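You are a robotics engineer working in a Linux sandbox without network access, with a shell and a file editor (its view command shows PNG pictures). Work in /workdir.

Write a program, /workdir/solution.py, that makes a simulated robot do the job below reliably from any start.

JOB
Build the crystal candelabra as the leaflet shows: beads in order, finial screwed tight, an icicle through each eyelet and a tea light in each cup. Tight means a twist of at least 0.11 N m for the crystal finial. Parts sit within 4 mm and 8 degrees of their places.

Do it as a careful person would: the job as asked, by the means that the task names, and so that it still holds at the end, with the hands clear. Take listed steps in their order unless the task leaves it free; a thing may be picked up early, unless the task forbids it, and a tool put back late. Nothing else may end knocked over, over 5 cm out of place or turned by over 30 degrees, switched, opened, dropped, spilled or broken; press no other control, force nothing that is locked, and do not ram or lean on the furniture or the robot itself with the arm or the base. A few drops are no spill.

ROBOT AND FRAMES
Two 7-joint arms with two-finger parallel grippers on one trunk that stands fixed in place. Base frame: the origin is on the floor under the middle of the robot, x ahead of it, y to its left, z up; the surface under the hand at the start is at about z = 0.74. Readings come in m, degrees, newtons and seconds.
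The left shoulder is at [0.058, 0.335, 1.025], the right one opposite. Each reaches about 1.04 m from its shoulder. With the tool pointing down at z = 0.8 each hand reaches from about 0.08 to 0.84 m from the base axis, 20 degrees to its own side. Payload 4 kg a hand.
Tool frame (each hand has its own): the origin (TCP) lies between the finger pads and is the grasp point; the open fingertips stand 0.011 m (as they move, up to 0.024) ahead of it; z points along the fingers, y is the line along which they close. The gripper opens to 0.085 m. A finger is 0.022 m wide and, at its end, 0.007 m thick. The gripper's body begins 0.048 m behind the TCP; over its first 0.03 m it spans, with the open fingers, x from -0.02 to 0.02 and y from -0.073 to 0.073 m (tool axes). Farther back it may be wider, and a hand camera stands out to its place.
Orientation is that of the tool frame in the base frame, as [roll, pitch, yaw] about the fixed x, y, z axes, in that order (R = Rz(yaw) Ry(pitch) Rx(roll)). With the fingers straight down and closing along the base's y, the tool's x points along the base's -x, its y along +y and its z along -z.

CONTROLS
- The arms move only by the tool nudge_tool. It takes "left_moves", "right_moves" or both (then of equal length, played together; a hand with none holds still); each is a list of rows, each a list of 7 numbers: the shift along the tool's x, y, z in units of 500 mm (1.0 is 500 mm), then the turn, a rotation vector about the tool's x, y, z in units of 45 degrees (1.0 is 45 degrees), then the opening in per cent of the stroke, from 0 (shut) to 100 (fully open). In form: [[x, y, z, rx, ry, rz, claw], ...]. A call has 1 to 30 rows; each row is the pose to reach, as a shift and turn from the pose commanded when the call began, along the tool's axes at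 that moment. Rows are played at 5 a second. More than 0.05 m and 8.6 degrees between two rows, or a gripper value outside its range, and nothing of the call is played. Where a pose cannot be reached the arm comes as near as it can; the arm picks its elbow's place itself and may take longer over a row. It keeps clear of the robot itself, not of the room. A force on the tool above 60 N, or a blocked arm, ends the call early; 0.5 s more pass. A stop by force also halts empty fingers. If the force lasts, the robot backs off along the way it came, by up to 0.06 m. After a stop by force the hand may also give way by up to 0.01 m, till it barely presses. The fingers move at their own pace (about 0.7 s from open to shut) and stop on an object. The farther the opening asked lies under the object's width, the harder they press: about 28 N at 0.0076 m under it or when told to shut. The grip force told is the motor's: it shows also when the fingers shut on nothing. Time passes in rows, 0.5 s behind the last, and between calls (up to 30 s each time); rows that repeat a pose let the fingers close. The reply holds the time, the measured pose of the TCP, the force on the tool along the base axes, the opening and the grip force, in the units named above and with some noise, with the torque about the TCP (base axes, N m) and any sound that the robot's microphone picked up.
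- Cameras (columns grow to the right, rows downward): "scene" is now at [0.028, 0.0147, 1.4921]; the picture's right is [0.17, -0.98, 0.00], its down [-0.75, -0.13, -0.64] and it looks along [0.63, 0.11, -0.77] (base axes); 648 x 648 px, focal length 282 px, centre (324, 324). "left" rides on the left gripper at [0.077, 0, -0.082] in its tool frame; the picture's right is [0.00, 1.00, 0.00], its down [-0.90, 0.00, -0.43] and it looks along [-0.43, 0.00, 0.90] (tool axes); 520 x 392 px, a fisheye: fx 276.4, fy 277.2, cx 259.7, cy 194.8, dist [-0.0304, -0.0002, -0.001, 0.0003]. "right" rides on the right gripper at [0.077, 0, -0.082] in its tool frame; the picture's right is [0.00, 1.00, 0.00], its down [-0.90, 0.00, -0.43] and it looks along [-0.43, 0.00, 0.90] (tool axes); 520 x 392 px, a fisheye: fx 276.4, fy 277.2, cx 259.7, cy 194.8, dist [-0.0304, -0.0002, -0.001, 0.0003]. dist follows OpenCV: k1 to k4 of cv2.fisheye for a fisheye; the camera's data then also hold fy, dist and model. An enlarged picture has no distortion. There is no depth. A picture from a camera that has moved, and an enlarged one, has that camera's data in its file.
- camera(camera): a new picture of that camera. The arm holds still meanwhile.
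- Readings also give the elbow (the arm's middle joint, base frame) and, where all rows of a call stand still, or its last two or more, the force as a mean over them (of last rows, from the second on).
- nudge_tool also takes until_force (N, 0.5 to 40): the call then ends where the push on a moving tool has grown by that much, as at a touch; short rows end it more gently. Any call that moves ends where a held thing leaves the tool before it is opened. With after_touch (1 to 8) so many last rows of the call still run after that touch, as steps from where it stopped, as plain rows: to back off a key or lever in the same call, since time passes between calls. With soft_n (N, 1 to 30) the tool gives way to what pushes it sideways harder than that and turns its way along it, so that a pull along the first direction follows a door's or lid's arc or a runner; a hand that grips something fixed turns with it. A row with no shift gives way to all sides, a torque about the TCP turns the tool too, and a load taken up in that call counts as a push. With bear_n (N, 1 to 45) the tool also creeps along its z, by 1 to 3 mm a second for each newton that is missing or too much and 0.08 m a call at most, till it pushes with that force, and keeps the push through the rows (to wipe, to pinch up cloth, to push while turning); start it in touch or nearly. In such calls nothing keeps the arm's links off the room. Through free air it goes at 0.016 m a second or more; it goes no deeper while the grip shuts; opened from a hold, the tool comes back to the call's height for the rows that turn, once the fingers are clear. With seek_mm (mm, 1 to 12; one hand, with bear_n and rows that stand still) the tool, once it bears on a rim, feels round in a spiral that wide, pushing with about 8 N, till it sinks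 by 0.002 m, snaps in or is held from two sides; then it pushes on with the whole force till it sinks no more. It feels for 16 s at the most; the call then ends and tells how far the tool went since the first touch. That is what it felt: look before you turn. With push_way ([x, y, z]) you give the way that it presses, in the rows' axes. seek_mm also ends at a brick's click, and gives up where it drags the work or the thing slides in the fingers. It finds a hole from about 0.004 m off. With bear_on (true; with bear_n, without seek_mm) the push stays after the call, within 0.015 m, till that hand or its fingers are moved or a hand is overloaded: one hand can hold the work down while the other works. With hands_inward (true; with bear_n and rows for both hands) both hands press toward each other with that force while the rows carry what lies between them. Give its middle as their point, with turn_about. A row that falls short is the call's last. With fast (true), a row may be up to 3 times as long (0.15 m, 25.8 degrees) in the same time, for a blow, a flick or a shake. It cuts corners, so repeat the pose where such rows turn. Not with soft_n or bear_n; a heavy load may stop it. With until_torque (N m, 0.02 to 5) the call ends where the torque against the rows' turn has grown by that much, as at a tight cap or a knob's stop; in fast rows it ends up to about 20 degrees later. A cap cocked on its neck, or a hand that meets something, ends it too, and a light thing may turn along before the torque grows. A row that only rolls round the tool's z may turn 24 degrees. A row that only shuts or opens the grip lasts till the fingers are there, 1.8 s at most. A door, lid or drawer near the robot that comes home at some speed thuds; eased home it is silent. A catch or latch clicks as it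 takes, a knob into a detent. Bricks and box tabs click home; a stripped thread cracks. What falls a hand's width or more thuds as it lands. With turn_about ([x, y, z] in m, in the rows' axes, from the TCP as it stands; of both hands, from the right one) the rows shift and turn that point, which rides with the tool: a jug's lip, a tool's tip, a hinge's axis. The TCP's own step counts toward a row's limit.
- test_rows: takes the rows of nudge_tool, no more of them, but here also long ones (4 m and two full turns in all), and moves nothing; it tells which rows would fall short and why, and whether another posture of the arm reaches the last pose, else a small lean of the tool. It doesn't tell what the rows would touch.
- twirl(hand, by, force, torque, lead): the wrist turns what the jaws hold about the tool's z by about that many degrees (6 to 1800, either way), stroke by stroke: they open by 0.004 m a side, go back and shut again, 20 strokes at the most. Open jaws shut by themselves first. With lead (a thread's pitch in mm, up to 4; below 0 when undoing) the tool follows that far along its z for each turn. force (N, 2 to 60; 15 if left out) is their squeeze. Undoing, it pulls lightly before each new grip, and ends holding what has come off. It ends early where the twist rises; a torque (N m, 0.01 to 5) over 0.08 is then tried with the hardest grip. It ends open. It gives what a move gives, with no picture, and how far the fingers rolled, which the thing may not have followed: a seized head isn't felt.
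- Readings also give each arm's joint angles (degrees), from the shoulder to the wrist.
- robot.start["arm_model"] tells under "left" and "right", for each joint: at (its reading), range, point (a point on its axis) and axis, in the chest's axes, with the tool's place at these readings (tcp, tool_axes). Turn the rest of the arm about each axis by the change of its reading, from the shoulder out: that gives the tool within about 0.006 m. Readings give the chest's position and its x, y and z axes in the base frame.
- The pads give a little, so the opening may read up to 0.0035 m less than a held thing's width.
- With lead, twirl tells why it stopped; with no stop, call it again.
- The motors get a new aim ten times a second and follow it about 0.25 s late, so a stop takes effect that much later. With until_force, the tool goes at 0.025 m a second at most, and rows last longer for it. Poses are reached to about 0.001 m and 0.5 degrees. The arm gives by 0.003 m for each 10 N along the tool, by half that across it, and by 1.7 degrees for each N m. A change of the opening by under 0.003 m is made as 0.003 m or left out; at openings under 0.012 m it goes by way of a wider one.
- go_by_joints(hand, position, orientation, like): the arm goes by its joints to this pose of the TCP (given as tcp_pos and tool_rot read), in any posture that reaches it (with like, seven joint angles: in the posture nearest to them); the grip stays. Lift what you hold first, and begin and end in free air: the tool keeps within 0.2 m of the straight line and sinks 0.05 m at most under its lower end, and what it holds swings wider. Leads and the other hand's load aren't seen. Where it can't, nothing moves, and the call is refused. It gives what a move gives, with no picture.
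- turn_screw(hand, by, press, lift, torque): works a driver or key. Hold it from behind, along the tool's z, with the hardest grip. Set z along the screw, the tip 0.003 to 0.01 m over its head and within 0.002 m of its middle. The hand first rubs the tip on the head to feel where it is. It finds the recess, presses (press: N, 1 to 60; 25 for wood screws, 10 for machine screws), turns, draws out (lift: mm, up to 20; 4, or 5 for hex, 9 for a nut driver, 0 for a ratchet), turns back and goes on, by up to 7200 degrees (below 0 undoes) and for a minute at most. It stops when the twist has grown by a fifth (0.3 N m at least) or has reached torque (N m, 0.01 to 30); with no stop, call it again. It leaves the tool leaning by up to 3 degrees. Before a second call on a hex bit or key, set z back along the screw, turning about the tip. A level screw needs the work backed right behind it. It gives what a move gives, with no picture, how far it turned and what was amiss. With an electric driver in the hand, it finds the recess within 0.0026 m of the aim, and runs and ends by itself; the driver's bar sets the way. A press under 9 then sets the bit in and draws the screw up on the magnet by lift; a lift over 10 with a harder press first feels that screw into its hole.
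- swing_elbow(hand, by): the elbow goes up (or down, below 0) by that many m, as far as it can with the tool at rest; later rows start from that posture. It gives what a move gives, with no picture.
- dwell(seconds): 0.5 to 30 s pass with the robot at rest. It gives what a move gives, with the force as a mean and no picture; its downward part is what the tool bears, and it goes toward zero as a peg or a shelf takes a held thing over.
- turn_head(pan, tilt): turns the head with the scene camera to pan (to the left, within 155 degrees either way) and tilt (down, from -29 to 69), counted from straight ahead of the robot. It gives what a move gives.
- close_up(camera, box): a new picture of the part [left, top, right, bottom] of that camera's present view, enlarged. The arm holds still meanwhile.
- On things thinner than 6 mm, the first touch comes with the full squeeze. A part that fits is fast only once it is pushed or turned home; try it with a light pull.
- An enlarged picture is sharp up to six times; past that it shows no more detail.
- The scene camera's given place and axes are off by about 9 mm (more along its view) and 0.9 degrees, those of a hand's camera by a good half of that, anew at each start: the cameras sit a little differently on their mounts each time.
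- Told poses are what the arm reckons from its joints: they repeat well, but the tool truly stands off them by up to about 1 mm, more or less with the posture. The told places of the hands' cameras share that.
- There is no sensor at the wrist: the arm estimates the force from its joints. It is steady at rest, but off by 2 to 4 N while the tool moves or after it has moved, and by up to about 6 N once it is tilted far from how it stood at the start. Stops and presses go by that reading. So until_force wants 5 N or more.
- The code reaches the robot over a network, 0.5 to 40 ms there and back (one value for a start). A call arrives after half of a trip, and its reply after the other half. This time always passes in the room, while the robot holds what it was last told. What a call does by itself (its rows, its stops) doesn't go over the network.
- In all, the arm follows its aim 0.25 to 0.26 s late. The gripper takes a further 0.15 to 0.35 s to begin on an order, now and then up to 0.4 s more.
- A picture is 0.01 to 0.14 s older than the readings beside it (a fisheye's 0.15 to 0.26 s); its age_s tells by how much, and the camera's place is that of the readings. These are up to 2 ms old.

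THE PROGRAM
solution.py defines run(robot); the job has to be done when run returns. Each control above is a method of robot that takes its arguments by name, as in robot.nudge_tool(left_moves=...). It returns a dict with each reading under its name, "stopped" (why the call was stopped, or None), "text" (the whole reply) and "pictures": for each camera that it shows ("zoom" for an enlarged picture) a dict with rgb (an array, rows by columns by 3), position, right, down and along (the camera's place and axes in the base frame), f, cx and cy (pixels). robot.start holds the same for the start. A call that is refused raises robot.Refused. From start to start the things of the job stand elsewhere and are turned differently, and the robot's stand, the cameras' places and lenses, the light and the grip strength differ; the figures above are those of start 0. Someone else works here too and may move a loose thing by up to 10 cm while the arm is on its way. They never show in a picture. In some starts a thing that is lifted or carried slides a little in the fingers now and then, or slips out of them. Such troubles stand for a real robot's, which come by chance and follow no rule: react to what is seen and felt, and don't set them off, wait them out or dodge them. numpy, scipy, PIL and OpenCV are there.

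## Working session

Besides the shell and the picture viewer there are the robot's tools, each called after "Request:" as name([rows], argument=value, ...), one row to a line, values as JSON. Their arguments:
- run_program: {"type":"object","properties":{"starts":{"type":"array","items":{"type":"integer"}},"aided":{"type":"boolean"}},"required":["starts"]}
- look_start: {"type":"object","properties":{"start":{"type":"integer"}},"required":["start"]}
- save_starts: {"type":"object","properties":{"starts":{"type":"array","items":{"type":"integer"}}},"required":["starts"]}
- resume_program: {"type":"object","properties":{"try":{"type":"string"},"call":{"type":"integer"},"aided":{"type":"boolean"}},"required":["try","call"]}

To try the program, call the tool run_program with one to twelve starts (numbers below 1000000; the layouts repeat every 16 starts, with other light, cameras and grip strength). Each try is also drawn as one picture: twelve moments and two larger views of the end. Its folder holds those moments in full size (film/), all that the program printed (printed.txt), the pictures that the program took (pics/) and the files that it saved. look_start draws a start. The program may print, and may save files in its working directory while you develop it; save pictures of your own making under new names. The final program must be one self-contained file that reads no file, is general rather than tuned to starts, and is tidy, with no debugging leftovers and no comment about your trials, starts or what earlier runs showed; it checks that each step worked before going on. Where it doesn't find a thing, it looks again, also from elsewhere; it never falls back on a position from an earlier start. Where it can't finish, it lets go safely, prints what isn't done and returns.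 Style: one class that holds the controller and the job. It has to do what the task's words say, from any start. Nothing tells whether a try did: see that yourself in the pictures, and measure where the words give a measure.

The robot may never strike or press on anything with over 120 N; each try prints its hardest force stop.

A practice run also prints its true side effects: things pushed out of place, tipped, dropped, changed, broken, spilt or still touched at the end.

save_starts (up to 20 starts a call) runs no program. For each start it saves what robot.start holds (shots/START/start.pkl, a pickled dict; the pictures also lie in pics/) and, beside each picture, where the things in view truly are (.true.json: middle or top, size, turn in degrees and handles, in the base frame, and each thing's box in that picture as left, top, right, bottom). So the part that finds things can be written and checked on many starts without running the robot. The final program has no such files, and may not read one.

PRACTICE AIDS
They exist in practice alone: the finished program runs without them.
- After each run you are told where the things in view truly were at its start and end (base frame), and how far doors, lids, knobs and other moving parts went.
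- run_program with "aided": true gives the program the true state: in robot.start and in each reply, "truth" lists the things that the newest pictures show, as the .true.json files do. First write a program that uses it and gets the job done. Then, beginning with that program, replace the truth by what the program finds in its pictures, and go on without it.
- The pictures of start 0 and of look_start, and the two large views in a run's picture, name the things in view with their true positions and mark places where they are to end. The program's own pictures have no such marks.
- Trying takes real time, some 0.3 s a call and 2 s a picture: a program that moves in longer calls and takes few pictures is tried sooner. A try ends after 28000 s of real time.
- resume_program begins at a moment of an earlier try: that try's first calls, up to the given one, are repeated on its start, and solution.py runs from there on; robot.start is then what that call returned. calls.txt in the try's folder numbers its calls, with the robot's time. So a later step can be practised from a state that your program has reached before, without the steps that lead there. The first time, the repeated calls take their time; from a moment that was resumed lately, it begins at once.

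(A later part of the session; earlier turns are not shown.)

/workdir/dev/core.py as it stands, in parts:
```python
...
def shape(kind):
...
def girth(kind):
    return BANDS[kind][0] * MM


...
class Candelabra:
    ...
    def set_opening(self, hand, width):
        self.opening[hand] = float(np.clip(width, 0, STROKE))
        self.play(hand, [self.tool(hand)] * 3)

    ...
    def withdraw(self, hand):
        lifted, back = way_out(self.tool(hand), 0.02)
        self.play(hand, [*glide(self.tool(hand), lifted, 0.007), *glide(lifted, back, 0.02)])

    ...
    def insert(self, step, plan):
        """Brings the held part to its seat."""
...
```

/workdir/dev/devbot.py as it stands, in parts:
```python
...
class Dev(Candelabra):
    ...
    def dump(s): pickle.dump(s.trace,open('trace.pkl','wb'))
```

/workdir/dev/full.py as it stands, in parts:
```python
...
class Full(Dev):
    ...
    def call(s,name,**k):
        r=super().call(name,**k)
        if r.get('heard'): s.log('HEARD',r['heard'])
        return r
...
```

```bash
cd /workdir; cut -c1-210 runs/016_start11/log.txt | sed 's/STOP nudge_tool stopped in/STOP/' | cut -c1-170
```

```text
[0 468s] start [0.4661, 0.0377, 0.9652] [-179.8, 0.2, -34.8] [-0.7, -0.2, 0.7] [0.07, -0.03, 0.31] 0.026 20.4 [31.1, 37.6, -20.3, 70.5, 12.5, 73.9, -85.8]
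[2 474s] back [0.4664, 0.0369, 0.9649] [179.5, -0.6, -174.4] [0.9, 0.5, 1.9] [-0.19, 0.1, -0.08] 0.0357 0.0 [11.2, 56.6, -77.2, 69.2, 53.8, 91.0, 108.6]
[3 475s] centred [0.4663, 0.038, 0.9657] [-179.9, 0.4, -174.5] [0.3, 2.3, -0.6] [-0.5, -0.05, -0.08] 0.0357 0.1 [11.8, 56.1, -76.8, 69.4, 54.3, 91.0, 108.0]
[4 476s] shut [0.4663, 0.038, 0.9659] [180.0, 0.4, -174.4] [0.5, 4.3, -0.6] [-0.38, -0.07, -0.1] 0.0269 21.7 [11.7, 56.1, -76.8, 69.6, 54.3, 90.9, 108.0]
[5 477s] STOP row 2 (right hand): the torque grew by the amount asked; the commanded pose is now the measured one
[5 477s] turn 12 [0.4663, 0.0381, 0.9657] [180.0, 0.3, 174.0] [0.5, 0.8, -0.1] [-0.15, -0.01, 0.09] 0.0269 21.3 [13.0, 52.5, -69.3, 69.4, 48.2, 87.2, 99.8]
[6 482s] turn 270 [0.468, 0.0387, 0.9663] [-179.6, 0.0, -84.7] [0.9, 2.0, -0.4] [-0.16, -0.18, -0.11] 0.0265 20.5 [75.6, 52.5, 77.1, 72.4, -50.6, 90.4, -92.0]
[7 483s] open [0.4661, 0.0383, 0.9656] [-179.6, 0.0, -84.2] [0.3, -0.6, -1.1] [0.11, 0.08, -0.12] 0.0359 0.1 [75.8, 52.3, 76.9, 72.9, -50.4, 90.1, -91.5]
[8 487s] back [0.4663, 0.0383, 0.9653] [-180.0, 0.3, 142.1] [-0.7, -0.9, 0.1] [0.02, -0.09, -0.13] 0.0359 0.0 [12.1, 55.7, -75.6, 69.2, 53.4, 90.6, 65.1]
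[9 488s] centred [0.4654, 0.0373, 0.9654] [179.6, 0.0, 142.0] [0.2, 0.2, 0.3] [-0.17, 0.06, -0.19] 0.0359 0.0 [11.5, 55.5, -75.9, 70.0, 53.2, 89.9, 64.9]
[10 490s] shut [0.4667, 0.039, 0.9658] [179.7, -0.2, 142.0] [1.4, 2.0, 0.6] [-0.02, 0.03, -0.16] 0.026 20.8 [11.7, 55.7, -75.8, 69.4, 53.1, 90.1, 65.2]
[11 491s] STOP row 2 (right hand): the torque grew by the amount asked; the commanded pose is now the measured one
[11 491s] turn 276 [0.4672, 0.0394, 0.9656] [179.8, -0.1, 136.5] [2.0, 0.4, -0.7] [-0.15, 0.24, 0.04] 0.026 20.9 [12.4, 54.3, -72.7, 69.1, 50.8, 88.8, 61.0]
[12 494s] STOP row 7 (right hand): the torque grew by the amount asked; the commanded pose is now the measured one
[12 494s] turn 408 [0.4679, 0.0405, 0.9658] [-179.6, -0.3, 4.6] [2.5, 1.8, 0.7] [-0.11, 0.16, -0.1] 0.026 19.8 [54.9, 36.9, 23.9, 71.2, -14.8, 74.4, -26.8]
[13 495s] STOP row 2 (right hand): the torque grew by the amount asked; the commanded pose is now the measured one
[13 495s] turn 417 [0.4683, 0.0401, 0.9657] [-179.6, -0.1, -4.9] [0.5, 2.6, 1.4] [-0.33, 0.01, 0.02] 0.026 21.4 [57.1, 37.5, 28.4, 71.3, -17.7, 75.0, -34.2]
[14 496s] STOP row 3 (right hand): the torque grew by the amount asked; the commanded pose is now the measured one
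[14 496s] turn 451 [0.4677, 0.0399, 0.9655] [-179.7, 0.1, -38.2] [1.6, 2.1, -0.2] [-0.23, 0.23, 0.0] 0.026 20.7 [62.0, 39.2, 38.3, 71.5, -24.0, 76.8, -62.9]
[15 499s] STOP row 5 (right hand): the torque grew by the amount asked; the commanded pose is now the measured one
[15 499s] turn 526 [0.4663, 0.04, 0.9656] [179.8, 0.1, -113.3] [-1.5, 2.5, 0.0] [-0.25, -0.14, 0.1] 0.026 21.0 [71.7, 46.3, 62.4, 71.9, -40.3, 84.2, -127.1]
[16 500s] turn 540 [0.466, 0.0402, 0.9657] [179.7, 0.0, -127.9] [-0.1, 3.2, 0.4] [-0.27, 0.14, 0.03] 0.026 20.5 [74.5, 50.8, 73.0, 72.0, -48.0, 89.0, -137.0]
[17 501s] open [0.4669, 0.0393, 0.9655] [179.7, 0.0, -127.9] [0.3, 0.9, -0.7] [-0.39, 0.05, 0.03] 0.0357 0.1 [74.4, 50.8, 73.0, 72.0, -48.0, 89.0, -136.8]
[18 506s] back [0.4664, 0.0393, 0.9653] [179.9, -0.2, 143.5] [0.6, 1.0, -0.5] [-0.3, 0.24, -0.1] 0.0357 0.1 [12.4, 54.3, -72.6, 69.0, 50.6, 88.8, 68.1]
[19 507s] centred [0.4665, 0.0378, 0.9645] [179.9, -0.2, 143.9] [-0.3, 0.6, 0.7] [-0.25, 0.17, -0.08] 0.0357 0.1 [12.2, 54.2, -72.6, 69.4, 50.6, 88.7, 68.5]
[20 509s] shut [0.4671, 0.0394, 0.9656] [179.6, -0.1, 143.8] [2.3, 1.6, 1.3] [-0.05, -0.01, -0.1] 0.026 21.2 [12.2, 54.1, -72.6, 69.3, 50.7, 88.5, 68.3]
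[21 511s] STOP row 4 (right hand): the torque grew by the amount asked; the commanded pose is now the measured one
[21 511s] turn 602 [0.467, 0.0393, 0.9651] [-179.9, -0.2, 81.8] [0.7, 2.4, -0.5] [-0.4, -0.01, 0.02] 0.026 21.2 [28.2, 38.9, -26.6, 69.8, 16.7, 74.9, 27.9]
[22 512s] STOP row 3 (right hand): the torque grew by the amount asked; the commanded pose is now the measured one
[22 512s] turn 628 [0.4661, 0.0395, 0.965] [-179.8, -0.2, 56.4] [0.2, 1.4, 0.0] [-0.35, 0.07, -0.04] 0.026 21.4 [38.9, 36.3, -5.8, 70.6, 3.3, 73.2, 11.9]
[23 514s] STOP row 4 (right hand): the torque grew by the amount asked; the commanded pose is now the measured one
[23 514s] turn 697 [0.4653, 0.0412, 0.9652] [-179.7, 0.0, -13.2] [-0.5, 0.6, 0.0] [-0.13, -0.1, -0.07] 0.026 21.0 [59.7, 38.2, 33.0, 71.6, -20.5, 75.7, -40.7]
[24 516s] STOP row 3 (right hand): the torque grew by the amount asked; the commanded pose is now the measured one
[24 516s] turn 744 [0.4661, 0.0421, 0.965] [-179.7, 0.2, -60.2] [-1.3, 2.0, -0.1] [-0.21, -0.34, 0.05] 0.026 21.7 [65.6, 40.8, 45.6, 71.9, -28.8, 78.2, -81.9]
[25 517s] turn 810 [0.4669, 0.0419, 0.9656] [-179.9, 0.6, -126.5] [2.5, 2.3, 0.2] [-0.32, -0.41, 0.1] 0.026 21.3 [75.8, 52.7, 77.3, 72.4, -51.3, 90.5, -133.8]
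[26 519s] open [0.4659, 0.0411, 0.9656] [-179.9, 0.6, -126.0] [0.3, -0.4, -0.1] [-0.03, -0.09, 0.11] 0.0357 0.0 [75.9, 52.5, 77.2, 72.7, -51.0, 90.3, -133.3]
[27 524s] back [0.4663, 0.0411, 0.9653] [179.2, -0.1, 142.3] [-0.1, 1.4, -1.0] [-0.48, 0.01, 0.0] 0.0357 0.1 [12.4, 53.3, -71.3, 69.8, 49.7, 87.2, 67.1]
[28 525s] centred [0.4653, 0.0385, 0.9633] [-179.7, 0.0, 142.2] [0.1, 0.6, 0.9] [-0.24, 0.07, 0.12] 0.0357 0.2 [12.9, 53.6, -70.8, 69.2, 49.4, 88.2, 67.3]
[29 527s] shut [0.4665, 0.0395, 0.9644] [-180.0, 0.0, 142.1] [3.2, 2.4, 1.2] [-0.3, 0.19, 0.04] 0.026 21.5 [12.9, 53.5, -70.8, 69.1, 49.5, 88.1, 67.3]
[30 531s] STOP row 12 (right hand): the torque grew by the amount asked; the commanded pose is now the measured one
[30 531s] turn 1050 [0.4684, 0.0387, 0.964] [-180.0, 0.3, -97.6] [1.1, 0.6, -1.4] [-0.2, -0.08, -0.08] 0.026 21.7 [69.3, 44.0, 55.8, 72.0, -35.8, 81.4, -114.1]
[31 532s] turn 1080 [0.468, 0.0387, 0.9643] [180.0, 0.6, -127.8] [2.8, 2.0, 0.3] [-0.27, -0.04, -0.21] 0.026 21.4 [75.7, 53.0, 78.0, 73.0, -51.8, 90.6, -134.3]
[32 534s] open [0.4671, 0.0384, 0.9644] [180.0, 0.6, -127.8] [-0.1, -0.9, 0.8] [-0.04, -0.1, -0.17] 0.0357 0.1 [75.8, 52.8, 77.9, 73.1, -51.6, 90.4, -134.3]
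[33 539s] back [0.4668, 0.0383, 0.9644] [179.6, -0.1, 141.7] [-1.4, 0.5, 0.4] [-0.25, -0.09, -0.09] 0.0357 0.1 [12.6, 52.5, -69.2, 69.7, 48.0, 86.6, 67.6]
[34 540s] centred [0.466, 0.0383, 0.9626] [180.0, 0.2, 141.6] [-0.7, 0.9, 0.7] [-0.19, -0.02, -0.06] 0.0357 0.0 [13.1, 52.6, -68.8, 69.6, 48.1, 86.8, 67.4]
[35 542s] shut [0.4668, 0.0388, 0.9627] [179.9, 0.2, 141.6] [1.9, 2.0, 2.2] [-0.13, 0.04, -0.12] 0.026 21.2 [13.1, 52.6, -68.8, 69.6, 48.1, 86.7, 67.4]
[36 542s] STOP row 2 (right hand): the torque grew by the amount asked; the commanded pose is now the measured one
[36 542s] turn 1088 [0.467, 0.0396, 0.9625] [180.0, 0.2, 134.3] [0.7, 1.6, -1.5] [-0.1, -0.15, 0.08] 0.026 21.3 [14.2, 50.6, -64.2, 69.3, 44.5, 84.9, 62.2]
[37 548s] turn 1350 [0.4664, 0.0388, 0.9625] [179.9, 0.0, -128.5] [1.0, -0.2, 0.7] [-0.15, 0.24, -0.02] 0.026 21.7 [75.8, 53.7, 78.7, 72.6, -52.3, 91.5, -134.8]
[38 549s] open [0.4664, 0.0388, 0.9624] [-180.0, 0.0, -128.5] [-0.1, 1.4, -0.8] [-0.31, 0.08, -0.01] 0.0357 0.1 [75.8, 53.7, 78.7, 72.6, -52.3, 91.5, -134.8]
[39 554s] back [0.4666, 0.0388, 0.9625] [180.0, 0.0, 141.2] [1.5, 1.0, -0.5] [-0.26, 0.17, -0.1] 0.0357 0.0 [12.0, 55.6, -74.9, 69.4, 52.8, 89.9, 64.5]
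[40 555s] centred [0.4657, 0.0382, 0.9617] [179.9, 0.0, 141.1] [0.1, 1.2, -0.5] [-0.23, -0.04, -0.07] 0.0357 0.1 [11.9, 55.5, -74.8, 69.8, 52.8, 89.6, 64.3]
[41 557s] shut [0.4662, 0.0385, 0.9618] [179.8, 0.0, 141.4] [0.9, 2.8, 0.8] [-0.08, -0.02, -0.03] 0.026 21.0 [11.9, 55.5, -74.9, 69.8, 52.8, 89.5, 64.6]
[42 559s] STOP row 5 (right hand): the torque grew by the amount asked; the commanded pose is now the measured one
[42 559s] turn 1420 [0.4672, 0.0392, 0.9617] [-180.0, -0.1, 71.4] [2.1, 0.8, -0.8] [-0.2, 0.04, -0.07] 0.026 21.5 [30.0, 38.4, -23.0, 70.4, 14.6, 73.9, 18.9]
[43 560s] STOP row 3 (right hand): the torque grew by the amount asked; the commanded pose is now the measured one
[43 560s] turn 1453 [0.4674, 0.0392, 0.9617] [-179.9, -0.2, 38.9] [1.2, 0.2, 0.2] [-0.14, -0.13, -0.09] 0.026 21.4 [43.6, 36.1, 2.9, 71.1, -1.9, 72.6, -1.8]
[44 561s] STOP row 2 (right hand): the torque grew by the amount asked; the commanded pose is now the measured one
[44 561s] turn 1476 [0.4675, 0.0391, 0.9617] [-179.9, -0.2, 16.1] [0.6, 0.7, -0.7] [-0.3, 0.07, 0.09] 0.026 21.1 [52.0, 36.6, 18.6, 71.6, -11.5, 73.4, -17.6]
[45 564s] turn 1620 [0.4672, 0.0391, 0.9617] [179.8, 0.3, -128.6] [-2.3, -1.9, 0.1] [0.11, -0.1, 0.05] 0.026 21.3 [76.1, 54.8, 80.9, 72.9, -54.3, 92.5, -133.8]
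[46 566s] open [0.4671, 0.0391, 0.9618] [179.8, 0.3, -128.6] [-0.3, -0.8, 0.9] [0.0, -0.15, 0.02] 0.0357 0.1 [76.1, 54.8, 80.9, 73.0, -54.2, 92.5, -133.8]
[47 570s] back [0.4674, 0.0392, 0.9616] [179.7, 0.1, 140.1] [1.1, 1.0, 0.7] [-0.37, 0.2, 0.01] 0.0357 0.0 [12.9, 52.8, -69.1, 69.7, 48.3, 86.6, 65.8]
[48 572s] centred [0.4659, 0.0377, 0.9606] [-179.9, -0.3, 140.0] [2.4, 1.5, -0.3] [-0.42, 0.49, -0.04] 0.0357 0.1 [12.7, 52.9, -69.2, 69.8, 48.0, 86.6, 65.9]
[49 573s] shut [0.4664, 0.0381, 0.961] [179.9, -0.3, 140.0] [3.2, 2.7, -0.1] [-0.35, 0.24, -0.05] 0.026 21.5 [12.6, 52.8, -69.2, 69.8, 48.0, 86.5, 65.9]
[50 574s] STOP row 3 (right hand): the torque grew by the amount asked; the commanded pose is now the measured one
[50 574s] turn 1656 [0.4674, 0.0382, 0.9609] [-179.9, -0.2, 104.9] [1.1, 1.3, -1.6] [-0.28, -0.15, -0.05] 0.026 21.5 [20.5, 43.1, -43.5, 69.9, 28.6, 77.5, 43.0]
[51 576s] STOP row 3 (right hand): the torque grew by the amount asked; the commanded pose is now the measured one
[51 576s] turn 1696 [0.4676, 0.0382, 0.961] [-179.8, -0.3, 64.5] [2.0, 1.1, -0.1] [-0.27, 0.12, -0.06] 0.026 21.3 [35.9, 36.8, -10.9, 71.0, 6.5, 72.6, 17.9]
[52 577s] STOP row 2 (right hand): the torque grew by the amount asked; the commanded pose is now the measured one
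[52 577s] turn 1712 [0.4677, 0.0382, 0.961] [-179.8, -0.3, 48.7] [-0.2, 1.0, 0.4] [-0.34, -0.17, -0.06] 0.026 21.4 [42.7, 36.1, 1.6, 71.4, -1.3, 72.3, 7.7]
[53 579s] STOP row 4 (right hand): the torque grew by the amount asked; the commanded pose is now the measured one
[53 579s] turn 1776 [0.4678, 0.0382, 0.9609] [-179.6, 0.0, -15.2] [0.0, 0.0, -0.2] [-0.15, 0.21, 0.02] 0.026 21.3 [58.2, 37.9, 30.6, 72.3, -19.3, 74.5, -43.1]
[54 581s] STOP row 4 (right hand): the torque grew by the amount asked; the commanded pose is now the measured one
[54 581s] turn 1832 [0.4677, 0.0382, 0.9608] [-179.6, 0.3, -71.5] [0.1, 1.3, 0.4] [-0.43, 0.03, -0.05] 0.026 21.2 [66.9, 41.7, 49.1, 72.9, -31.2, 78.3, -90.9]
[55 582s] STOP row 2 (right hand): the torque grew by the amount asked; the commanded pose is now the measured one
[55 582s] turn 1840 [0.4676, 0.0382, 0.9609] [-179.7, 0.4, -79.7] [-0.5, 1.8, -0.8] [-0.33, 0.06, -0.07] 0.026 20.9 [69.4, 43.7, 55.4, 73.1, -35.5, 80.2, -96.1]
[56 583s] STOP row 2 (right hand): the torque grew by the amount asked; the commanded pose is now the measured one
[56 583s] turn 1850 [0.4676, 0.0382, 0.9609] [-179.7, 0.4, -89.4] [0.5, 0.4, 0.8] [-0.27, 0.22, -0.05] 0.026 20.9 [70.8, 44.9, 59.0, 73.2, -38.0, 81.4, -104.2]
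[57 584s] STOP row 2 (right hand): the torque grew by the amount asked; the commanded pose is now the measured one
[57 584s] turn 1874 [0.4675, 0.0384, 0.9609] [-179.8, 0.6, -113.5] [0.4, 0.5, 0.5] [-0.18, 0.2, 0.16] 0.026 21.7 [75.7, 52.4, 76.5, 73.6, -50.8, 89.2, -120.3]
[58 585s] turn 1890 [0.4675, 0.0385, 0.9609] [-179.8, 0.6, -130.0] [0.4, 1.2, -0.2] [-0.26, 0.14, 0.09] 0.026 21.1 [76.5, 54.8, 81.1, 73.6, -54.2, 91.9, -135.0]
[59 586s] open [0.4675, 0.0385, 0.9609] [-179.8, 0.6, -130.0] [0.9, 1.3, -0.3] [-0.27, 0.14, 0.11] 0.0357 0.1 [76.5, 54.8, 81.1, 73.6, -54.2, 91.8, -135.0]
[60 591s] back [0.4676, 0.0379, 0.9607] [179.5, -0.1, 140.0] [1.6, 0.7, -1.3] [-0.19, 0.23, -0.14] 0.0357 0.0 [12.8, 51.7, -67.2, 70.3, 46.6, 85.0, 66.6]
[61 592s] centred [0.4649, 0.0383, 0.9596] [179.9, 0.2, 139.9] [1.0, 0.6, 0.4] [-0.13, 0.13, -0.12] 0.0357 0.1 [13.3, 51.7, -66.8, 70.4, 46.6, 85.3, 66.2]
[62 594s] shut [0.4657, 0.0391, 0.9599] [179.8, 0.2, 139.8] [2.7, 2.6, 0.7] [-0.23, 0.24, -0.14] 0.026 21.1 [13.5, 51.7, -66.8, 70.1, 46.7, 85.4, 66.3]
[63 595s] STOP row 2 (right hand): the torque grew by the amount asked; the commanded pose is now the measured one
[63 595s] turn 1901 [0.466, 0.0391, 0.9599] [179.8, 0.1, 129.5] [0.0, 0.5, -0.4] [-0.24, 0.02, -0.08] 0.026 21.4 [15.2, 48.6, -59.5, 70.1, 40.9, 82.2, 59.4]
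[64 596s] STOP row 3 (right hand): the torque grew by the amount asked; the commanded pose is now the measured one
[64 596s] turn 1937 [0.4671, 0.0396, 0.9599] [179.8, -0.2, 93.5] [1.2, 2.4, -1.3] [-0.56, 0.25, -0.18] 0.026 21.3 [25.0, 40.4, -33.3, 70.4, 21.7, 75.0, 36.1]
[65 597s] STOP row 3 (right hand): the torque grew by the amount asked; the commanded pose is now the measured one
[65 597s] turn 1945 [0.4673, 0.0397, 0.9599] [179.8, -0.1, 85.1] [0.2, 1.9, 1.2] [-0.49, 0.08, 0.03] 0.026 21.2 [26.2, 39.9, -31.0, 70.4, 20.1, 74.6, 28.7]
[66 598s] turn 1960 [0.4675, 0.0396, 0.9599] [179.8, -0.2, 70.1] [0.3, 0.3, -0.9] [-0.22, 0.2, -0.09] 0.026 21.2 [31.8, 38.0, -19.5, 70.6, 12.5, 73.2, 19.0]
[67 600s] turn 1966 [0.4674, 0.0396, 0.9599] [179.7, -0.2, 64.0] [2.1, 1.4, -1.5] [-0.22, 0.12, -0.11] 0.026 21.3 [32.6, 37.7, -18.1, 70.8, 11.6, 73.0, 13.6]
[68 601s] turn 1972 [0.4674, 0.0395, 0.9599] [179.7, -0.2, 58.1] [1.3, 0.6, 0.2] [-0.19, 0.08, -0.03] 0.026 21.4 [33.3, 37.5, -16.6, 70.8, 10.7, 72.8, 8.3]
[69 603s] turn 1978 [0.4674, 0.0394, 0.9599] [179.7, -0.2, 51.8] [3.1, 1.5, 0.2] [-0.35, 0.12, -0.03] 0.026 21.3 [34.1, 37.3, -15.1, 70.9, 9.8, 72.7, 2.7]
[70 604s] turn 1984 [0.4679, 0.0393, 0.9598] [179.8, -0.2, 46.0] [2.2, -0.3, 0.3] [-0.29, 0.12, -0.05] 0.026 21.1 [34.8, 37.3, -13.7, 70.8, 8.9, 72.8, -2.4]
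[71 606s] turn 1990 [0.4675, 0.0392, 0.96] [179.7, -0.3, 39.9] [2.6, -0.6, 0.2] [-0.07, -0.01, -0.1] 0.026 21.8 [35.7, 37.0, -12.2, 71.0, 8.0, 72.5, -7.9]
[72 607s] turn 1996 [0.4677, 0.0391, 0.9599] [179.7, -0.3, 33.9] [3.3, -0.9, 0.9] [-0.2, 0.21, 0.06] 0.026 21.0 [36.5, 36.9, -10.7, 70.9, 7.1, 72.5, -13.2]
[73 609s] turn 2002 [0.4679, 0.0389, 0.9599] [179.7, -0.4, 28.2] [3.4, -1.5, 0.3] [-0.19, 0.26, 0.07] 0.026 20.8 [37.2, 36.7, -9.3, 71.1, 6.3, 72.4, -18.3]
[74 610s] turn 2008 [0.4675, 0.0383, 0.96] [179.8, -0.3, 22.0] [1.1, -0.4, 0.4] [-0.39, -0.18, -0.02] 0.026 21.3 [37.9, 36.6, -7.9, 71.1, 5.2, 72.4, -23.7]
[75 612s] turn 2014 [0.4678, 0.0383, 0.9599] [179.8, -0.2, 16.1] [2.1, -1.0, -0.2] [-0.2, 0.21, 0.09] 0.026 21.1 [38.6, 36.6, -6.4, 70.9, 4.3, 72.6, -29.0]
[76 614s] turn 2020 [0.4676, 0.0385, 0.96] [179.7, -0.3, 10.0] [3.0, -1.6, 0.1] [-0.2, -0.07, 0.09] 0.026 21.5 [39.5, 36.5, -4.9, 71.0, 3.5, 72.5, -34.6]
[77 615s] turn 2026 [0.4678, 0.0379, 0.9599] [179.9, -0.3, 4.1] [2.1, -1.9, 0.5] [-0.26, -0.06, -0.01] 0.026 20.9 [40.1, 36.3, -3.6, 71.3, 2.5, 72.3, -39.6]
[78 617s] turn 2032 [0.4678, 0.038, 0.9599] [179.9, -0.3, -2.0] [2.9, -2.8, 0.2] [-0.25, 0.14, -0.01] 0.026 20.9 [40.9, 36.3, -2.1, 71.3, 1.5, 72.3, -45.1]
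[79 618s] turn 2038 [0.4678, 0.0385, 0.9601] [179.8, -0.3, -7.8] [1.2, -2.9, 1.1] [-0.18, 0.1, -0.09] 0.026 21.3 [41.8, 36.4, -0.6, 71.0, 0.8, 72.6, -50.4]
[80 620s] turn 2044 [0.4678, 0.0384, 0.9601] [179.8, -0.3, -13.8] [0.8, -2.3, 0.7] [-0.24, -0.03, -0.05] 0.026 21.6 [42.6, 36.4, 0.8, 71.0, -0.1, 72.6, -55.7]
[81 621s] turn 2050 [0.4677, 0.038, 0.96] [179.9, -0.3, -19.9] [0.7, -4.1, 1.8] [-0.09, -0.14, 0.07] 0.026 21.5 [43.3, 36.3, 2.2, 71.2, -1.1, 72.5, -61.1]
[82 623s] turn 2056 [0.4677, 0.0381, 0.96] [179.9, -0.2, -26.1] [1.0, -4.4, 1.9] [-0.12, 0.19, 0.07] 0.026 21.5 [44.1, 36.3, 3.7, 71.1, -2.0, 72.6, -66.6]
[83 624s] turn 2062 [0.4676, 0.0381, 0.9601] [179.9, -0.2, -31.9] [0.9, -3.9, 2.3] [-0.26, 0.26, -0.05] 0.026 21.0 [44.8, 36.3, 5.1, 71.2, -2.9, 72.7, -71.8]
[84 626s] turn 2068 [0.4676, 0.0383, 0.9601] [179.9, -0.2, -37.8] [0.8, -4.2, 0.9] [-0.35, 0.23, 0.0] 0.026 21.6 [45.6, 36.3, 6.5, 71.1, -3.8, 72.8, -77.0]
[85 627s] turn 2074 [0.4675, 0.0384, 0.9602] [179.9, -0.2, -43.8] [2.0, -1.7, 1.4] [-0.54, 0.3, 0.08] 0.026 21.6 [46.4, 36.4, 7.9, 71.1, -4.7, 72.9, -82.4]
[86 629s] turn 2080 [0.4673, 0.0381, 0.9601] [-180.0, -0.1, -50.1] [1.6, -5.0, 1.2] [-0.14, 0.23, -0.09] 0.026 21.6 [47.1, 36.3, 9.4, 71.4, -5.7, 72.8, -87.9]
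[87 630s] turn 2086 [0.4673, 0.0386, 0.9603] [179.9, -0.2, -56.0] [0.9, -2.6, 1.6] [-0.18, 0.23, -0.06] 0.026 21.2 [48.0, 36.4, 10.9, 71.2, -6.5, 73.0, -93.4]
[88 632s] turn 2092 [0.4671, 0.0384, 0.9602] [-180.0, -0.2, -62.0] [1.6, -2.0, 0.9] [-0.61, 0.1, 0.01] 0.026 21.3 [48.8, 36.4, 12.3, 71.5, -7.4, 72.9, -98.6]
[89 634s] turn 2098 [0.4668, 0.038, 0.96] [-179.8, -0.1, -68.1] [1.7, -2.2, 1.0] [-0.56, 0.31, -0.02] 0.026 21.1 [49.5, 36.3, 13.7, 71.8, -8.3, 72.7, -104.1]
[90 635s] turn 2104 [0.4669, 0.039, 0.9604] [-179.8, -0.3, -73.9] [0.1, -4.0, 2.5] [-0.28, 0.19, 0.05] 0.026 21.4 [50.5, 36.6, 15.2, 71.5, -9.0, 73.1, -109.5]
[91 637s] turn 2110 [0.4654, 0.0399, 0.9601] [-179.7, -0.1, -79.9] [-1.0, -0.2, 0.0] [-0.57, 0.21, 0.05] 0.026 21.5 [51.4, 36.4, 16.6, 72.0, -10.0, 72.8, -114.9]
[92 638s] turn 2116 [0.4655, 0.0403, 0.9603] [-179.8, -0.1, -85.9] [-2.1, -0.3, 1.3] [-0.56, 0.11, 0.06] 0.026 21.5 [52.1, 36.6, 18.0, 71.7, -11.0, 73.2, -120.2]
[93 640s] turn 2122 [0.4653, 0.0402, 0.9602] [-179.9, 0.1, -91.7] [-1.4, -1.5, 1.0] [-0.19, 0.24, 0.23] 0.026 21.0 [52.7, 36.7, 19.3, 71.8, -12.0, 73.3, -125.3]
[94 641s] turn 2128 [0.4651, 0.0406, 0.96] [179.8, 0.3, -97.7] [-1.2, -0.8, 1.0] [-0.23, 0.27, 0.03] 0.026 21.4 [53.3, 36.9, 20.6, 71.8, -13.1, 73.5, -130.5]
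[95 643s] turn 2134 [0.4646, 0.0407, 0.9599] [179.9, 0.2, -103.7] [-3.0, -1.6, 1.5] [-0.18, 0.2, 0.04] 0.026 21.0 [54.2, 37.0, 22.1, 72.0, -13.8, 73.5, -136.0]
[96 644s] turn 2140 [0.4648, 0.0409, 0.96] [179.8, 0.1, -109.9] [-2.0, -1.7, 0.5] [-0.18, 0.31, 0.02] 0.026 21.4 [54.9, 37.2, 23.6, 71.8, -14.8, 73.9, -141.4]
[97 646s] turn 2146 [0.4647, 0.041, 0.96] [179.8, 0.1, -115.6] [-3.2, -0.9, 1.5] [-0.15, 0.15, 0.12] 0.026 22.1 [55.6, 37.4, 25.0, 71.8, -15.7, 74.1, -146.6]
[98 647s] turn 2152 [0.4646, 0.0411, 0.96] [179.8, 0.1, -121.9] [-3.9, -1.0, 2.1] [-0.16, 0.25, 0.08] 0.026 20.9 [56.4, 37.6, 26.5, 71.8, -16.6, 74.3, -152.1]
[99 649s] turn 2158 [0.4648, 0.0412, 0.9601] [179.8, 0.1, -127.8] [-2.5, -0.1, 1.5] [-0.27, 0.4, 0.07] 0.026 21.9 [57.2, 37.7, 27.9, 71.9, -17.5, 74.4, -157.4]
[100 651s] open [0.4633, 0.0419, 0.9598] [-179.9, 0.1, -127.7] [-0.3, 1.2, 0.3] [-0.2, 0.01, 0.1] 0.0357 0.0 [57.6, 37.6, 28.0, 72.3, -17.2, 74.1, -157.7]
[101 657s] back [0.4673, 0.0393, 0.9594] [179.7, 0.2, 164.6] [0.9, 0.3, 0.6] [-0.14, 0.29, 0.0] 0.0357 0.0 [11.5, 57.1, -77.5, 70.0, 55.3, 90.6, 86.5]
[102 658s] centred [0.4654, 0.0384, 0.9595] [-179.7, -0.1, 164.6] [0.2, 0.4, 1.1] [-0.09, 0.29, 0.02] 0.0357 0.0 [11.9, 57.1, -77.3, 69.5, 54.9, 91.3, 86.6]
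[103 660s] shut [0.4656, 0.0393, 0.9606] [-180.0, -0.1, 164.6] [1.8, 3.1, 1.6] [-0.2, 0.37, 0.0] 0.0279 26.5 [11.7, 57.0, -77.4, 69.6, 54.9, 91.0, 86.6]
[104 662s] turn 2164 [0.4656, 0.0391, 0.9606] [180.0, -0.2, 159.0] [1.8, 3.6, 0.7] [-0.31, 0.19, -0.02] 0.0279 26.6 [11.8, 56.4, -76.3, 69.7, 53.9, 90.3, 81.6]
[105 663s] turn 2170 [0.4655, 0.039, 0.9605] [-180.0, -0.2, 152.8] [2.2, 3.3, 0.2] [-0.22, 0.18, 0.06] 0.0279 26.0 [12.0, 55.8, -75.0, 69.6, 52.8, 89.7, 76.0]
[106 664s] turn 2176 [0.4653, 0.0389, 0.9604] [180.0, -0.3, 146.8] [2.1, 3.1, 0.4] [-0.12, 0.21, 0.09] 0.0279 26.4 [12.1, 55.1, -73.7, 69.7, 51.7, 88.9, 70.6]
[107 666s] turn 2182 [0.4663, 0.0386, 0.96] [-179.5, 0.0, 140.9] [2.7, 2.2, 1.5] [-0.22, 0.18, -0.02] 0.0279 25.6 [12.5, 55.2, -73.2, 69.1, 51.6, 89.4, 65.0]
[108 668s] turn 2188 [0.4668, 0.0369, 0.9601] [-179.6, 0.0, 134.8] [2.5, -0.4, 1.2] [-0.25, 0.18, 0.11] 0.0279 26.0 [12.4, 54.5, -71.9, 69.3, 50.5, 88.6, 59.5]
[109 669s] turn 2194 [0.4658, 0.0362, 0.9599] [-179.4, 0.0, 128.8] [1.5, -2.1, 1.6] [-0.46, 0.39, 0.07] 0.0279 26.3 [12.6, 53.8, -70.6, 69.4, 49.3, 88.0, 54.1]
[110 671s] turn 2200 [0.4649, 0.036, 0.9598] [-179.6, 0.2, 123.0] [0.8, -2.6, 0.6] [-0.4, 0.39, 0.22] 0.0279 26.0 [12.8, 53.0, -69.3, 69.8, 48.3, 87.1, 48.6]
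[111 672s] turn 2206 [0.4633, 0.0385, 0.9598] [-179.7, -0.2, 116.8] [-2.0, 0.2, 0.4] [-0.41, 0.0, 0.17] 0.0279 26.1 [13.1, 52.3, -68.0, 70.0, 47.0, 86.1, 42.9]
[112 674s] turn 2212 [0.4634, 0.0394, 0.96] [-179.6, -0.3, 111.2] [-2.1, 1.5, 1.8] [-0.36, 0.13, 0.32] 0.0279 25.8 [13.2, 52.2, -67.6, 69.8, 46.6, 85.9, 37.5]
[113 675s] turn 2218 [0.4656, 0.0386, 0.9598] [-179.9, -0.2, 104.9] [0.0, 2.3, -0.2] [-0.22, -0.11, 0.29] 0.0279 25.9 [13.4, 51.5, -66.1, 70.0, 45.7, 85.1, 32.1]
[114 677s] turn 2224 [0.4655, 0.0382, 0.9598] [-179.7, 0.1, 99.2] [-0.2, 1.0, 1.3] [-0.4, 0.07, 0.3] 0.0275 24.8 [13.9, 51.0, -64.6, 69.7, 44.6, 84.8, 27.0]
[115 678s] turn 2230 [0.4651, 0.038, 0.9597] [-179.7, 0.1, 93.1] [0.6, 0.9, -0.1] [-0.41, 0.26, 0.17] 0.0273 23.0 [14.2, 50.3, -63.1, 69.8, 43.4, 84.1, 21.5]
[116 680s] turn 2236 [0.4647, 0.0381, 0.9598] [-179.8, 0.1, 86.9] [-2.4, -0.2, -0.4] [-0.31, 0.07, 0.08] 0.0265 24.0 [14.3, 49.9, -62.5, 70.0, 42.9, 83.7, 15.5]
[117 681s] turn 2242 [0.4656, 0.0384, 0.9596] [-179.7, 0.0, 81.0] [0.8, 1.3, 0.6] [-0.25, 0.15, 0.17] 0.026 22.5 [14.8, 49.4, -61.0, 69.8, 41.8, 83.2, 10.5]
[118 683s] turn 2247 [0.4652, 0.0384, 0.9595] [-179.7, 0.0, 75.5] [-0.8, 1.0, -0.4] [-0.41, 0.04, 0.34] 0.026 22.3 [15.1, 48.8, -59.7, 69.9, 40.7, 82.5, 5.6]
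[119 684s] turn 2254 [0.4658, 0.0379, 0.9595] [-179.8, 0.0, 69.0] [1.4, -0.1, -0.1] [-0.08, 0.39, 0.15] 0.026 22.7 [15.4, 48.1, -58.1, 70.0, 39.5, 81.9, -0.1]
[120 686s] turn 2260 [0.4661, 0.0381, 0.9595] [-179.8, 0.1, 63.1] [2.0, 0.8, -0.8] [-0.01, 0.14, 0.11] 0.026 23.3 [15.6, 48.0, -57.7, 70.0, 39.2, 81.8, -5.8]
[121 688s] turn 2265 [0.4661, 0.0381, 0.9595] [-179.9, 0.0, 57.3] [2.3, -0.3, 0.4] [-0.19, 0.16, 0.39] 0.026 23.1 [16.1, 47.4, -56.2, 70.1, 38.1, 81.2, -11.0]
[122 689s] turn 2272 [0.4661, 0.0382, 0.9595] [-179.9, 0.0, 50.9] [1.3, 0.1, -0.8] [0.05, 0.12, 0.14] 0.0265 23.4 [16.6, 46.8, -54.6, 70.1, 36.9, 80.6, -16.6]
[123 691s] turn 2278 [0.4657, 0.038, 0.9595] [-179.9, 0.1, 45.2] [1.5, 0.5, 0.5] [-0.16, 0.1, 0.21] 0.0265 23.1 [17.0, 46.2, -53.1, 70.2, 35.7, 80.1, -21.6]
[124 692s] turn 2283 [0.4661, 0.0379, 0.9595] [180.0, 0.0, 39.3] [0.7, 0.3, -0.1] [0.02, 0.16, 0.18] 0.0265 23.7 [17.6, 45.6, -51.5, 70.3, 34.6, 79.5, -26.8]
[125 694s] turn 2290 [0.4657, 0.0384, 0.9595] [-179.9, 0.1, 33.2] [0.5, 0.4, -0.8] [-0.05, 0.0, 0.25] 0.0265 23.3 [17.7, 45.5, -51.2, 70.2, 34.4, 79.5, -32.8]
[126 695s] turn 2296 [0.4659, 0.0384, 0.9594] [180.0, 0.0, 27.0] [0.6, -0.7, 1.3] [-0.11, -0.1, 0.35] 0.0265 23.4 [18.3, 45.0, -49.6, 70.2, 33.2, 78.9, -38.2]
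[127 697s] turn 2302 [0.4659, 0.0379, 0.9594] [-179.9, 0.1, 21.2] [-0.6, 0.5, -0.2] [-0.37, -0.07, 0.23] 0.0265 23.6 [18.8, 44.5, -48.1, 70.2, 32.0, 78.6, -43.2]
[128 698s] turn 2308 [0.4662, 0.0376, 0.9594] [180.0, 0.1, 15.1] [-0.8, -1.1, 2.4] [-0.23, -0.15, 0.14] 0.0265 23.3 [19.4, 43.9, -46.5, 70.3, 30.9, 78.1, -48.5]
[129 700s] turn 2313 [0.4663, 0.0381, 0.9596] [-180.0, -0.1, 9.3] [3.1, -0.2, 0.1] [0.01, 0.08, 0.13] 0.0265 23.8 [20.1, 43.4, -44.9, 70.4, 29.8, 77.6, -53.7]
[130 701s] turn 2320 [0.465, 0.0391, 0.9597] [-179.9, 0.0, 3.1] [-0.8, 4.1, 0.2] [-0.32, 0.02, 0.13] 0.0265 23.1 [20.8, 42.9, -43.3, 70.4, 28.5, 77.1, -59.2]
[131 703s] turn 2326 [0.4661, 0.0366, 0.9596] [179.9, 0.0, -3.2] [1.7, -0.1, -0.3] [-0.39, 0.25, 0.15] 0.0265 23.9 [20.7, 42.8, -43.0, 70.6, 28.4, 77.1, -65.2]
[132 704s] turn 2332 [0.4662, 0.0378, 0.9597] [180.0, -0.1, -9.3] [1.9, 1.1, 0.9] [-0.25, -0.09, 0.05] 0.0265 23.7 [21.5, 42.4, -41.3, 70.4, 27.3, 76.7, -70.5]
[133 706s] open [0.4653, 0.038, 0.9596] [180.0, -0.1, -9.3] [0.7, 0.3, 0.0] [-0.15, 0.07, -0.02] 0.0359 0.0 [21.5, 42.3, -41.3, 70.6, 27.2, 76.6, -70.6]
[134 708s] open [0.4653, 0.038, 0.9597] [180.0, -0.1, -9.3] [0.6, 0.2, 0.0] [-0.14, 0.07, -0.01] 0.0399 0.0 [21.5, 42.3, -41.3, 70.6, 27.2, 76.6, -70.6]
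```

```bash
cd /workdir; sed -n '436,440p' runs/016_start11/calls.txt; wc -l runs/016_start11/calls.txt; cat > dev/x2.py <<'E'
from full import *
def exp(robot,hand):
    c=Full(robot); S=c.state
    def rd():
        t=[S[hand+'_torque'][2]]
        for i in range(2): c.call('dwell',seconds=.5); t.append(S[hand+'_torque'][2])
        return t
    def show(tag): c.log(tag,S[hand+'_tcp_pos'],S[hand+'_tool_rot'][2],S[hand+'_force'],rd(),S[hand+'_grip_width'],S[hand+'_gripper_force'])
    def rows(rs,**o): return c.call('nudge_tool',**{hand+'_moves':[[0,0,z/.5,0,0,x/45,100*c.opening[hand]/STROKE] for z,x in rs]},**o)
    try:
        tot=0
        for k in range(9):
            c.opening[hand]=girth('finial')-.008; rows([(0,0)]*3)
            rows([(.0015,0),(.003,0),(.003,0)]); show('pressed')
            for i in range(4):
                rows([(0,1),(0,2),(0,3),(0,3)]); tot+=3; show(f'turn {tot}')
            c.opening[hand]=girth('finial')+.008; rows([(0,0)]*3); show('open')
            rows([(-.003,0)]*2)
    except Exception: c.log(traceback.format_exc())
    finally:
        c.set_opening(hand,.04); c.withdraw(hand); c.dump()
E
cat > solution.py <<'E'
import sys; sys.path.insert(0,'/workdir/dev')
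from x2 import *
def run(robot): exp(robot,'right')
E
```

```text
436 656.7 s nudge_tool
437 657.9 s nudge_tool
438 659.9 s nudge_tool
439 661.5 s nudge_tool
440 663.0 s nudge_tool
470 runs/016_start11/calls.txt
```

Request:
resume_program(try="016_start11", call=437)

```text
start 11: the program ran to its end; ended at 872 s after 182 calls; force stops 0; side effects: none; picture: runs/017_start11/film.png
truly, at the start (base frame, m): candelabra base middle [0.465, 0.04, 0.84], turned -93.0 degrees; silver stem foot middle [0.564, 0.001, 0.761], turned 89.0 degrees; teal crystal bead middle [0.424, -0.129, 0.762], turned 170.0 degrees; rhinestone spacer middle [0.617, 0.058, 0.749], turned -17.0 degrees; clear crystal ball middle [0.552, -0.212, 0.767], turned -156.0 degrees; rhinestone spacer middle [0.468, -0.266, 0.753], turned -80.0 degrees; candelabra crown middle [0.512, 0.293, 0.757], turned -93.0 degrees; teal crystal bead middle [0.295, 0.009, 0.762], turned -18.0 degrees; crystal peg cup middle [0.316, -0.331, 0.759], turned 14.0 degrees; gold tea light middle [0.298, 0.139, 0.767], turned 1.0 degrees; teal icicle middle [0.443, 0.154, 0.787], turned -93.0 degrees; crystal peg cup middle [0.359, 0.081, 0.765], turned 167.0 degrees; gold tea light middle [0.348, 0.248, 0.767], turned -11.0 degrees; teal icicle middle [0.485, 0.152, 0.787], turned -93.0 degrees; crystal peg cup middle [0.316, -0.14, 0.762], turned -83.0 degrees; gold tea light middle [0.283, 0.271, 0.764], turned -169.0 degrees
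truly, at the end (base frame, m): candelabra base middle [0.47, 0.045, 0.84], turned -119.0 degrees; silver stem foot middle [0.47, 0.045, 0.774], turned -135.0 degrees; teal crystal bead middle [0.469, 0.045, 0.905], turned 167.0 degrees; rhinestone spacer middle [0.47, 0.045, 0.82], turned -9.0 degrees; clear crystal ball middle [0.47, 0.046, 0.844], turned -147.0 degrees; rhinestone spacer middle [0.469, 0.045, 0.868], turned -77.0 degrees; candelabra crown middle [0.47, 0.045, 0.882], turned -122.0 degrees; teal crystal bead middle [0.47, 0.044, 0.801], turned -16.0 degrees; crystal peg cup middle [0.316, -0.331, 0.759], turned 14.0 degrees; gold tea light middle [0.298, 0.139, 0.767], turned 1.0 degrees; teal icicle middle [0.443, 0.154, 0.787], turned -93.0 degrees; crystal peg cup middle [0.359, 0.081, 0.765], turned 167.0 degrees; gold tea light middle [0.348, 0.248, 0.767], turned -11.0 degrees; teal icicle middle [0.485, 0.152, 0.787], turned -93.0 degrees; crystal peg cup middle [0.316, -0.14, 0.762], turned -83.0 degrees; gold tea light middle [0.281, 0.271, 0.764], turned -170.0 degrees
```

```bash
cd /workdir; cut -c1-150 runs/017_start11/log.txt
```

```text
[4 663s] pressed [0.4659, 0.0398, 0.9603] 164.6 [1.2, 3.2, 5.7] [0.01, 0.01, 0.0] 0.0279 37.5
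[7 666s] turn 3 [0.4657, 0.0394, 0.9603] 162.1 [0.8, 2.8, 4.4] [0.11, 0.09, 0.07] 0.0279 36.8
[10 669s] turn 6 [0.4657, 0.0399, 0.9602] 158.9 [0.9, 1.5, 5.9] [0.17, 0.15, 0.13] 0.0279 37.3
[13 673s] turn 9 [0.4656, 0.0395, 0.9602] 156.0 [1.6, 3.2, 5.1] [0.2, 0.18, 0.17] 0.0279 37.2
[16 676s] turn 12 [0.4657, 0.0397, 0.9601] 153.0 [0.7, 2.5, 4.5] [0.15, 0.13, 0.12] 0.0279 37.3
[19 680s] open [0.4658, 0.0394, 0.96] 152.9 [-0.8, 0.5, 0.8] [0.03, 0.03, 0.03] 0.0344 0.2
[24 686s] pressed [0.4665, 0.04, 0.9606] 152.8 [3.2, 2.8, 6.3] [-0.04, -0.04, -0.02] 0.0279 34.9
[27 689s] turn 15 [0.467, 0.0384, 0.9604] 149.6 [4.5, 1.8, 5.4] [0.08, 0.06, 0.06] 0.0279 35.0
[30 693s] turn 18 [0.4673, 0.0382, 0.9603] 146.9 [3.8, 0.4, 3.8] [0.13, 0.11, 0.09] 0.0279 35.2
[33 696s] turn 21 [0.4669, 0.0381, 0.9603] 143.6 [3.4, 1.9, 6.0] [0.26, 0.22, 0.2] 0.0279 35.2
[36 699s] turn 24 [0.4669, 0.0379, 0.9602] 141.0 [2.3, -0.1, 6.5] [0.25, 0.21, 0.17] 0.0279 35.0
[39 703s] open [0.4669, 0.0378, 0.9601] 140.9 [0.2, 0.2, 0.1] [0.12, 0.12, 0.13] 0.0344 0.1
[44 710s] pressed [0.466, 0.0387, 0.9598] 140.9 [1.9, 3.7, 4.6] [0.07, 0.08, 0.08] 0.0279 42.9
[47 713s] turn 27 [0.4659, 0.0386, 0.9598] 138.1 [0.4, 0.8, 5.2] [0.19, 0.15, 0.11] 0.0279 43.1
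[50 716s] turn 30 [0.4658, 0.0385, 0.9598] 134.9 [0.0, -0.1, 4.9] [0.15, 0.11, 0.08] 0.0279 42.7
[53 720s] turn 33 [0.4657, 0.0384, 0.9598] 132.1 [0.1, 1.2, 4.6] [0.24, 0.2, 0.15] 0.0279 43.3
[56 723s] turn 36 [0.4656, 0.0383, 0.9598] 129.2 [1.6, 1.8, 5.8] [0.23, 0.16, 0.14] 0.0279 43.9
[59 727s] open [0.4656, 0.0383, 0.9598] 129.1 [1.2, 0.8, 0.9] [0.04, 0.04, 0.03] 0.034 0.0
[64 733s] pressed [0.4656, 0.0383, 0.9598] 128.6 [0.9, 0.4, 7.2] [0.05, 0.04, 0.05] 0.0279 35.0
[67 736s] turn 39 [0.4656, 0.0382, 0.9598] 126.3 [-0.4, -0.7, 7.5] [0.24, 0.17, 0.13] 0.0279 35.4
[70 740s] turn 42 [0.4655, 0.0382, 0.9598] 123.2 [-0.3, -0.9, 6.0] [0.28, 0.21, 0.16] 0.0279 35.6
[73 743s] turn 45 [0.4653, 0.038, 0.9601] 120.1 [0.3, -1.2, 6.1] [0.29, 0.23, 0.17] 0.0279 35.8
[76 747s] turn 48 [0.4652, 0.038, 0.9601] 117.2 [0.1, -0.3, 6.6] [0.34, 0.3, 0.21] 0.0279 35.1
[79 751s] open [0.4651, 0.0379, 0.9601] 117.0 [0.6, 0.4, 0.9] [0.06, 0.07, 0.08] 0.0344 0.0
[84 756s] pressed [0.4652, 0.038, 0.9602] 117.0 [0.3, -0.6, 5.9] [0.08, 0.06, 0.07] 0.0279 35.0
[87 760s] turn 51 [0.4651, 0.0379, 0.9602] 114.5 [-0.5, -1.3, 5.4] [0.35, 0.26, 0.22] 0.0279 35.3
[90 763s] turn 54 [0.465, 0.0379, 0.9602] 111.3 [-1.2, -0.7, 6.3] [0.34, 0.24, 0.18] 0.0279 35.0
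[93 767s] turn 57 [0.4649, 0.038, 0.9601] 108.4 [-2.4, -1.4, 5.1] [0.25, 0.18, 0.13] 0.0279 42.9
[96 771s] turn 60 [0.4647, 0.0382, 0.96] 105.5 [-0.6, -2.3, 7.6] [0.38, 0.26, 0.19] 0.0275 42.6
[99 775s] open [0.4647, 0.0382, 0.9599] 105.2 [1.5, -0.3, 1.7] [0.0, 0.0, 0.0] 0.034 0.0
[104 780s] pressed [0.465, 0.0382, 0.9599] 104.7 [-1.2, -1.5, 5.8] [-0.12, -0.09, -0.13] 0.0275 35.3
[107 784s] turn 63 [0.465, 0.0382, 0.9598] 102.1 [-0.7, -0.7, 6.1] [0.12, 0.08, 0.06] 0.0275 43.3
[110 788s] turn 66 [0.4648, 0.0385, 0.9597] 99.3 [-2.4, -2.7, 4.8] [0.17, 0.2, 0.13] 0.0273 42.2
[113 791s] turn 69 [0.4647, 0.0386, 0.9597] 96.3 [-0.9, -2.0, 5.3] [0.2, 0.15, 0.13] 0.0273 41.1
[116 794s] turn 72 [0.4643, 0.0387, 0.9595] 92.8 [-1.2, 0.9, 4.8] [0.07, 0.05, 0.04] 0.0265 39.0
[119 798s] open [0.4643, 0.0387, 0.9595] 92.7 [0.8, 1.2, 0.4] [0.04, 0.04, 0.04] 0.034 0.1
[124 804s] pressed [0.4647, 0.038, 0.9598] 92.8 [-2.0, -1.1, 5.7] [-0.1, -0.09, -0.1] 0.0265 34.8
[127 807s] turn 75 [0.4646, 0.0379, 0.9597] 90.1 [-2.6, -0.7, 5.3] [0.1, 0.05, 0.03] 0.026 33.3
[130 811s] turn 78 [0.4644, 0.0383, 0.9597] 87.3 [-2.9, 0.8, 6.1] [0.35, 0.26, 0.13] 0.026 33.3
[133 814s] turn 81 [0.4648, 0.0392, 0.9594] 84.4 [-1.7, 2.0, 4.9] [0.15, 0.14, 0.11] 0.026 32.2
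[136 818s] turn 84 [0.465, 0.0394, 0.9593] 81.6 [-2.7, 1.3, 3.8] [0.39, 0.29, 0.25] 0.026 32.7
[139 822s] open [0.465, 0.0393, 0.9594] 81.3 [-0.2, 0.2, -1.0] [0.04, 0.05, 0.04] 0.0344 0.0
[144 827s] pressed [0.465, 0.0382, 0.9594] 80.9 [-2.1, 1.2, 5.9] [0.06, 0.04, 0.04] 0.026 30.1
[147 831s] turn 87 [0.4649, 0.0394, 0.9595] 78.8 [-2.2, 0.7, 3.8] [0.46, 0.33, 0.2] 0.026 31.4
[150 834s] turn 90 [0.4648, 0.0394, 0.9595] 75.8 [-0.8, 0.1, 4.2] [0.51, 0.41, 0.31] 0.026 30.6
[153 838s] turn 93 [0.4649, 0.0398, 0.9593] 72.4 [-0.2, 1.0, 4.0] [0.27, 0.28, 0.28] 0.026 30.6
[156 841s] turn 96 [0.4652, 0.0397, 0.9595] 69.6 [0.1, 1.7, 5.4] [0.6, 0.38, 0.38] 0.026 31.0
[159 845s] open [0.4654, 0.0397, 0.9595] 69.1 [0.1, -0.4, 0.2] [0.12, 0.12, 0.12] 0.0349 0.2
[164 850s] pressed [0.4652, 0.0383, 0.9595] 68.7 [-0.4, -0.5, 5.9] [0.09, 0.16, 0.31] 0.026 34.5
[167 854s] turn 99 [0.4648, 0.0385, 0.9594] 66.8 [-0.7, -0.5, 3.7] [0.6, 0.44, 0.32] 0.0265 34.5
[170 857s] turn 102 [0.4651, 0.0389, 0.9594] 63.8 [2.5, 1.8, 5.5] [0.48, 0.23, 0.19] 0.0265 34.5
[173 861s] turn 105 [0.466, 0.039, 0.9594] 60.5 [-0.9, 1.7, 5.3] [0.39, 0.34, 0.13] 0.0265 34.4
[176 864s] turn 108 [0.4661, 0.0389, 0.9594] 57.5 [-0.3, 0.5, 5.7] [0.49, 0.46, 0.34] 0.0265 34.3
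[179 868s] open [0.4663, 0.0389, 0.9594] 57.2 [-0.6, 1.0, -0.2] [0.18, 0.17, 0.18] 0.0349 0.0
```

```bash
cd /workdir; ls runs/015_start1/film runs/015_start0/film; ls runs/015_start1/pics | wc -l; python - <<'E'
import cv2,glob,numpy as np
ims=[]
for f in sorted(glob.glob('runs/015_start1/film/*.png'))[2:8]:
    im=cv2.imread(f); print(f,im.shape); ims.append(cv2.resize(im,(520,int(520*im.shape[0]/im.shape[1])),interpolation=cv2.INTER_AREA))
cv2.imwrite('m.jpg',np.vstack([np.hstack(ims[:3]),np.hstack(ims[3:])]))
E
```

```text
runs/015_start0/film:
00_0s.png
01_30s.png
02_95s.png
03_119s.png
04_176s.png
05_253s.png
06_357s.png
07_510s.png
08_785s.png
09_920s.png
10_1080s.png
11_1246s.png

runs/015_start1/film:
00_0s.png
01_20s.png
02_53s.png
03_110s.png
04_145s.png
05_187s.png
06_241s.png
07_302s.png
08_401s.png
09_499s.png
10_654s.png
11_850s.png
518
runs/015_start1/film/02_53s.png (400, 640, 3)
runs/015_start1/film/03_110s.png (400, 640, 3)
runs/015_start1/film/04_145s.png (400, 640, 3)
runs/015_start1/film/05_187s.png (400, 640, 3)
runs/015_start1/film/06_241s.png (400, 640, 3)
runs/015_start1/film/07_302s.png (400, 640, 3)
```

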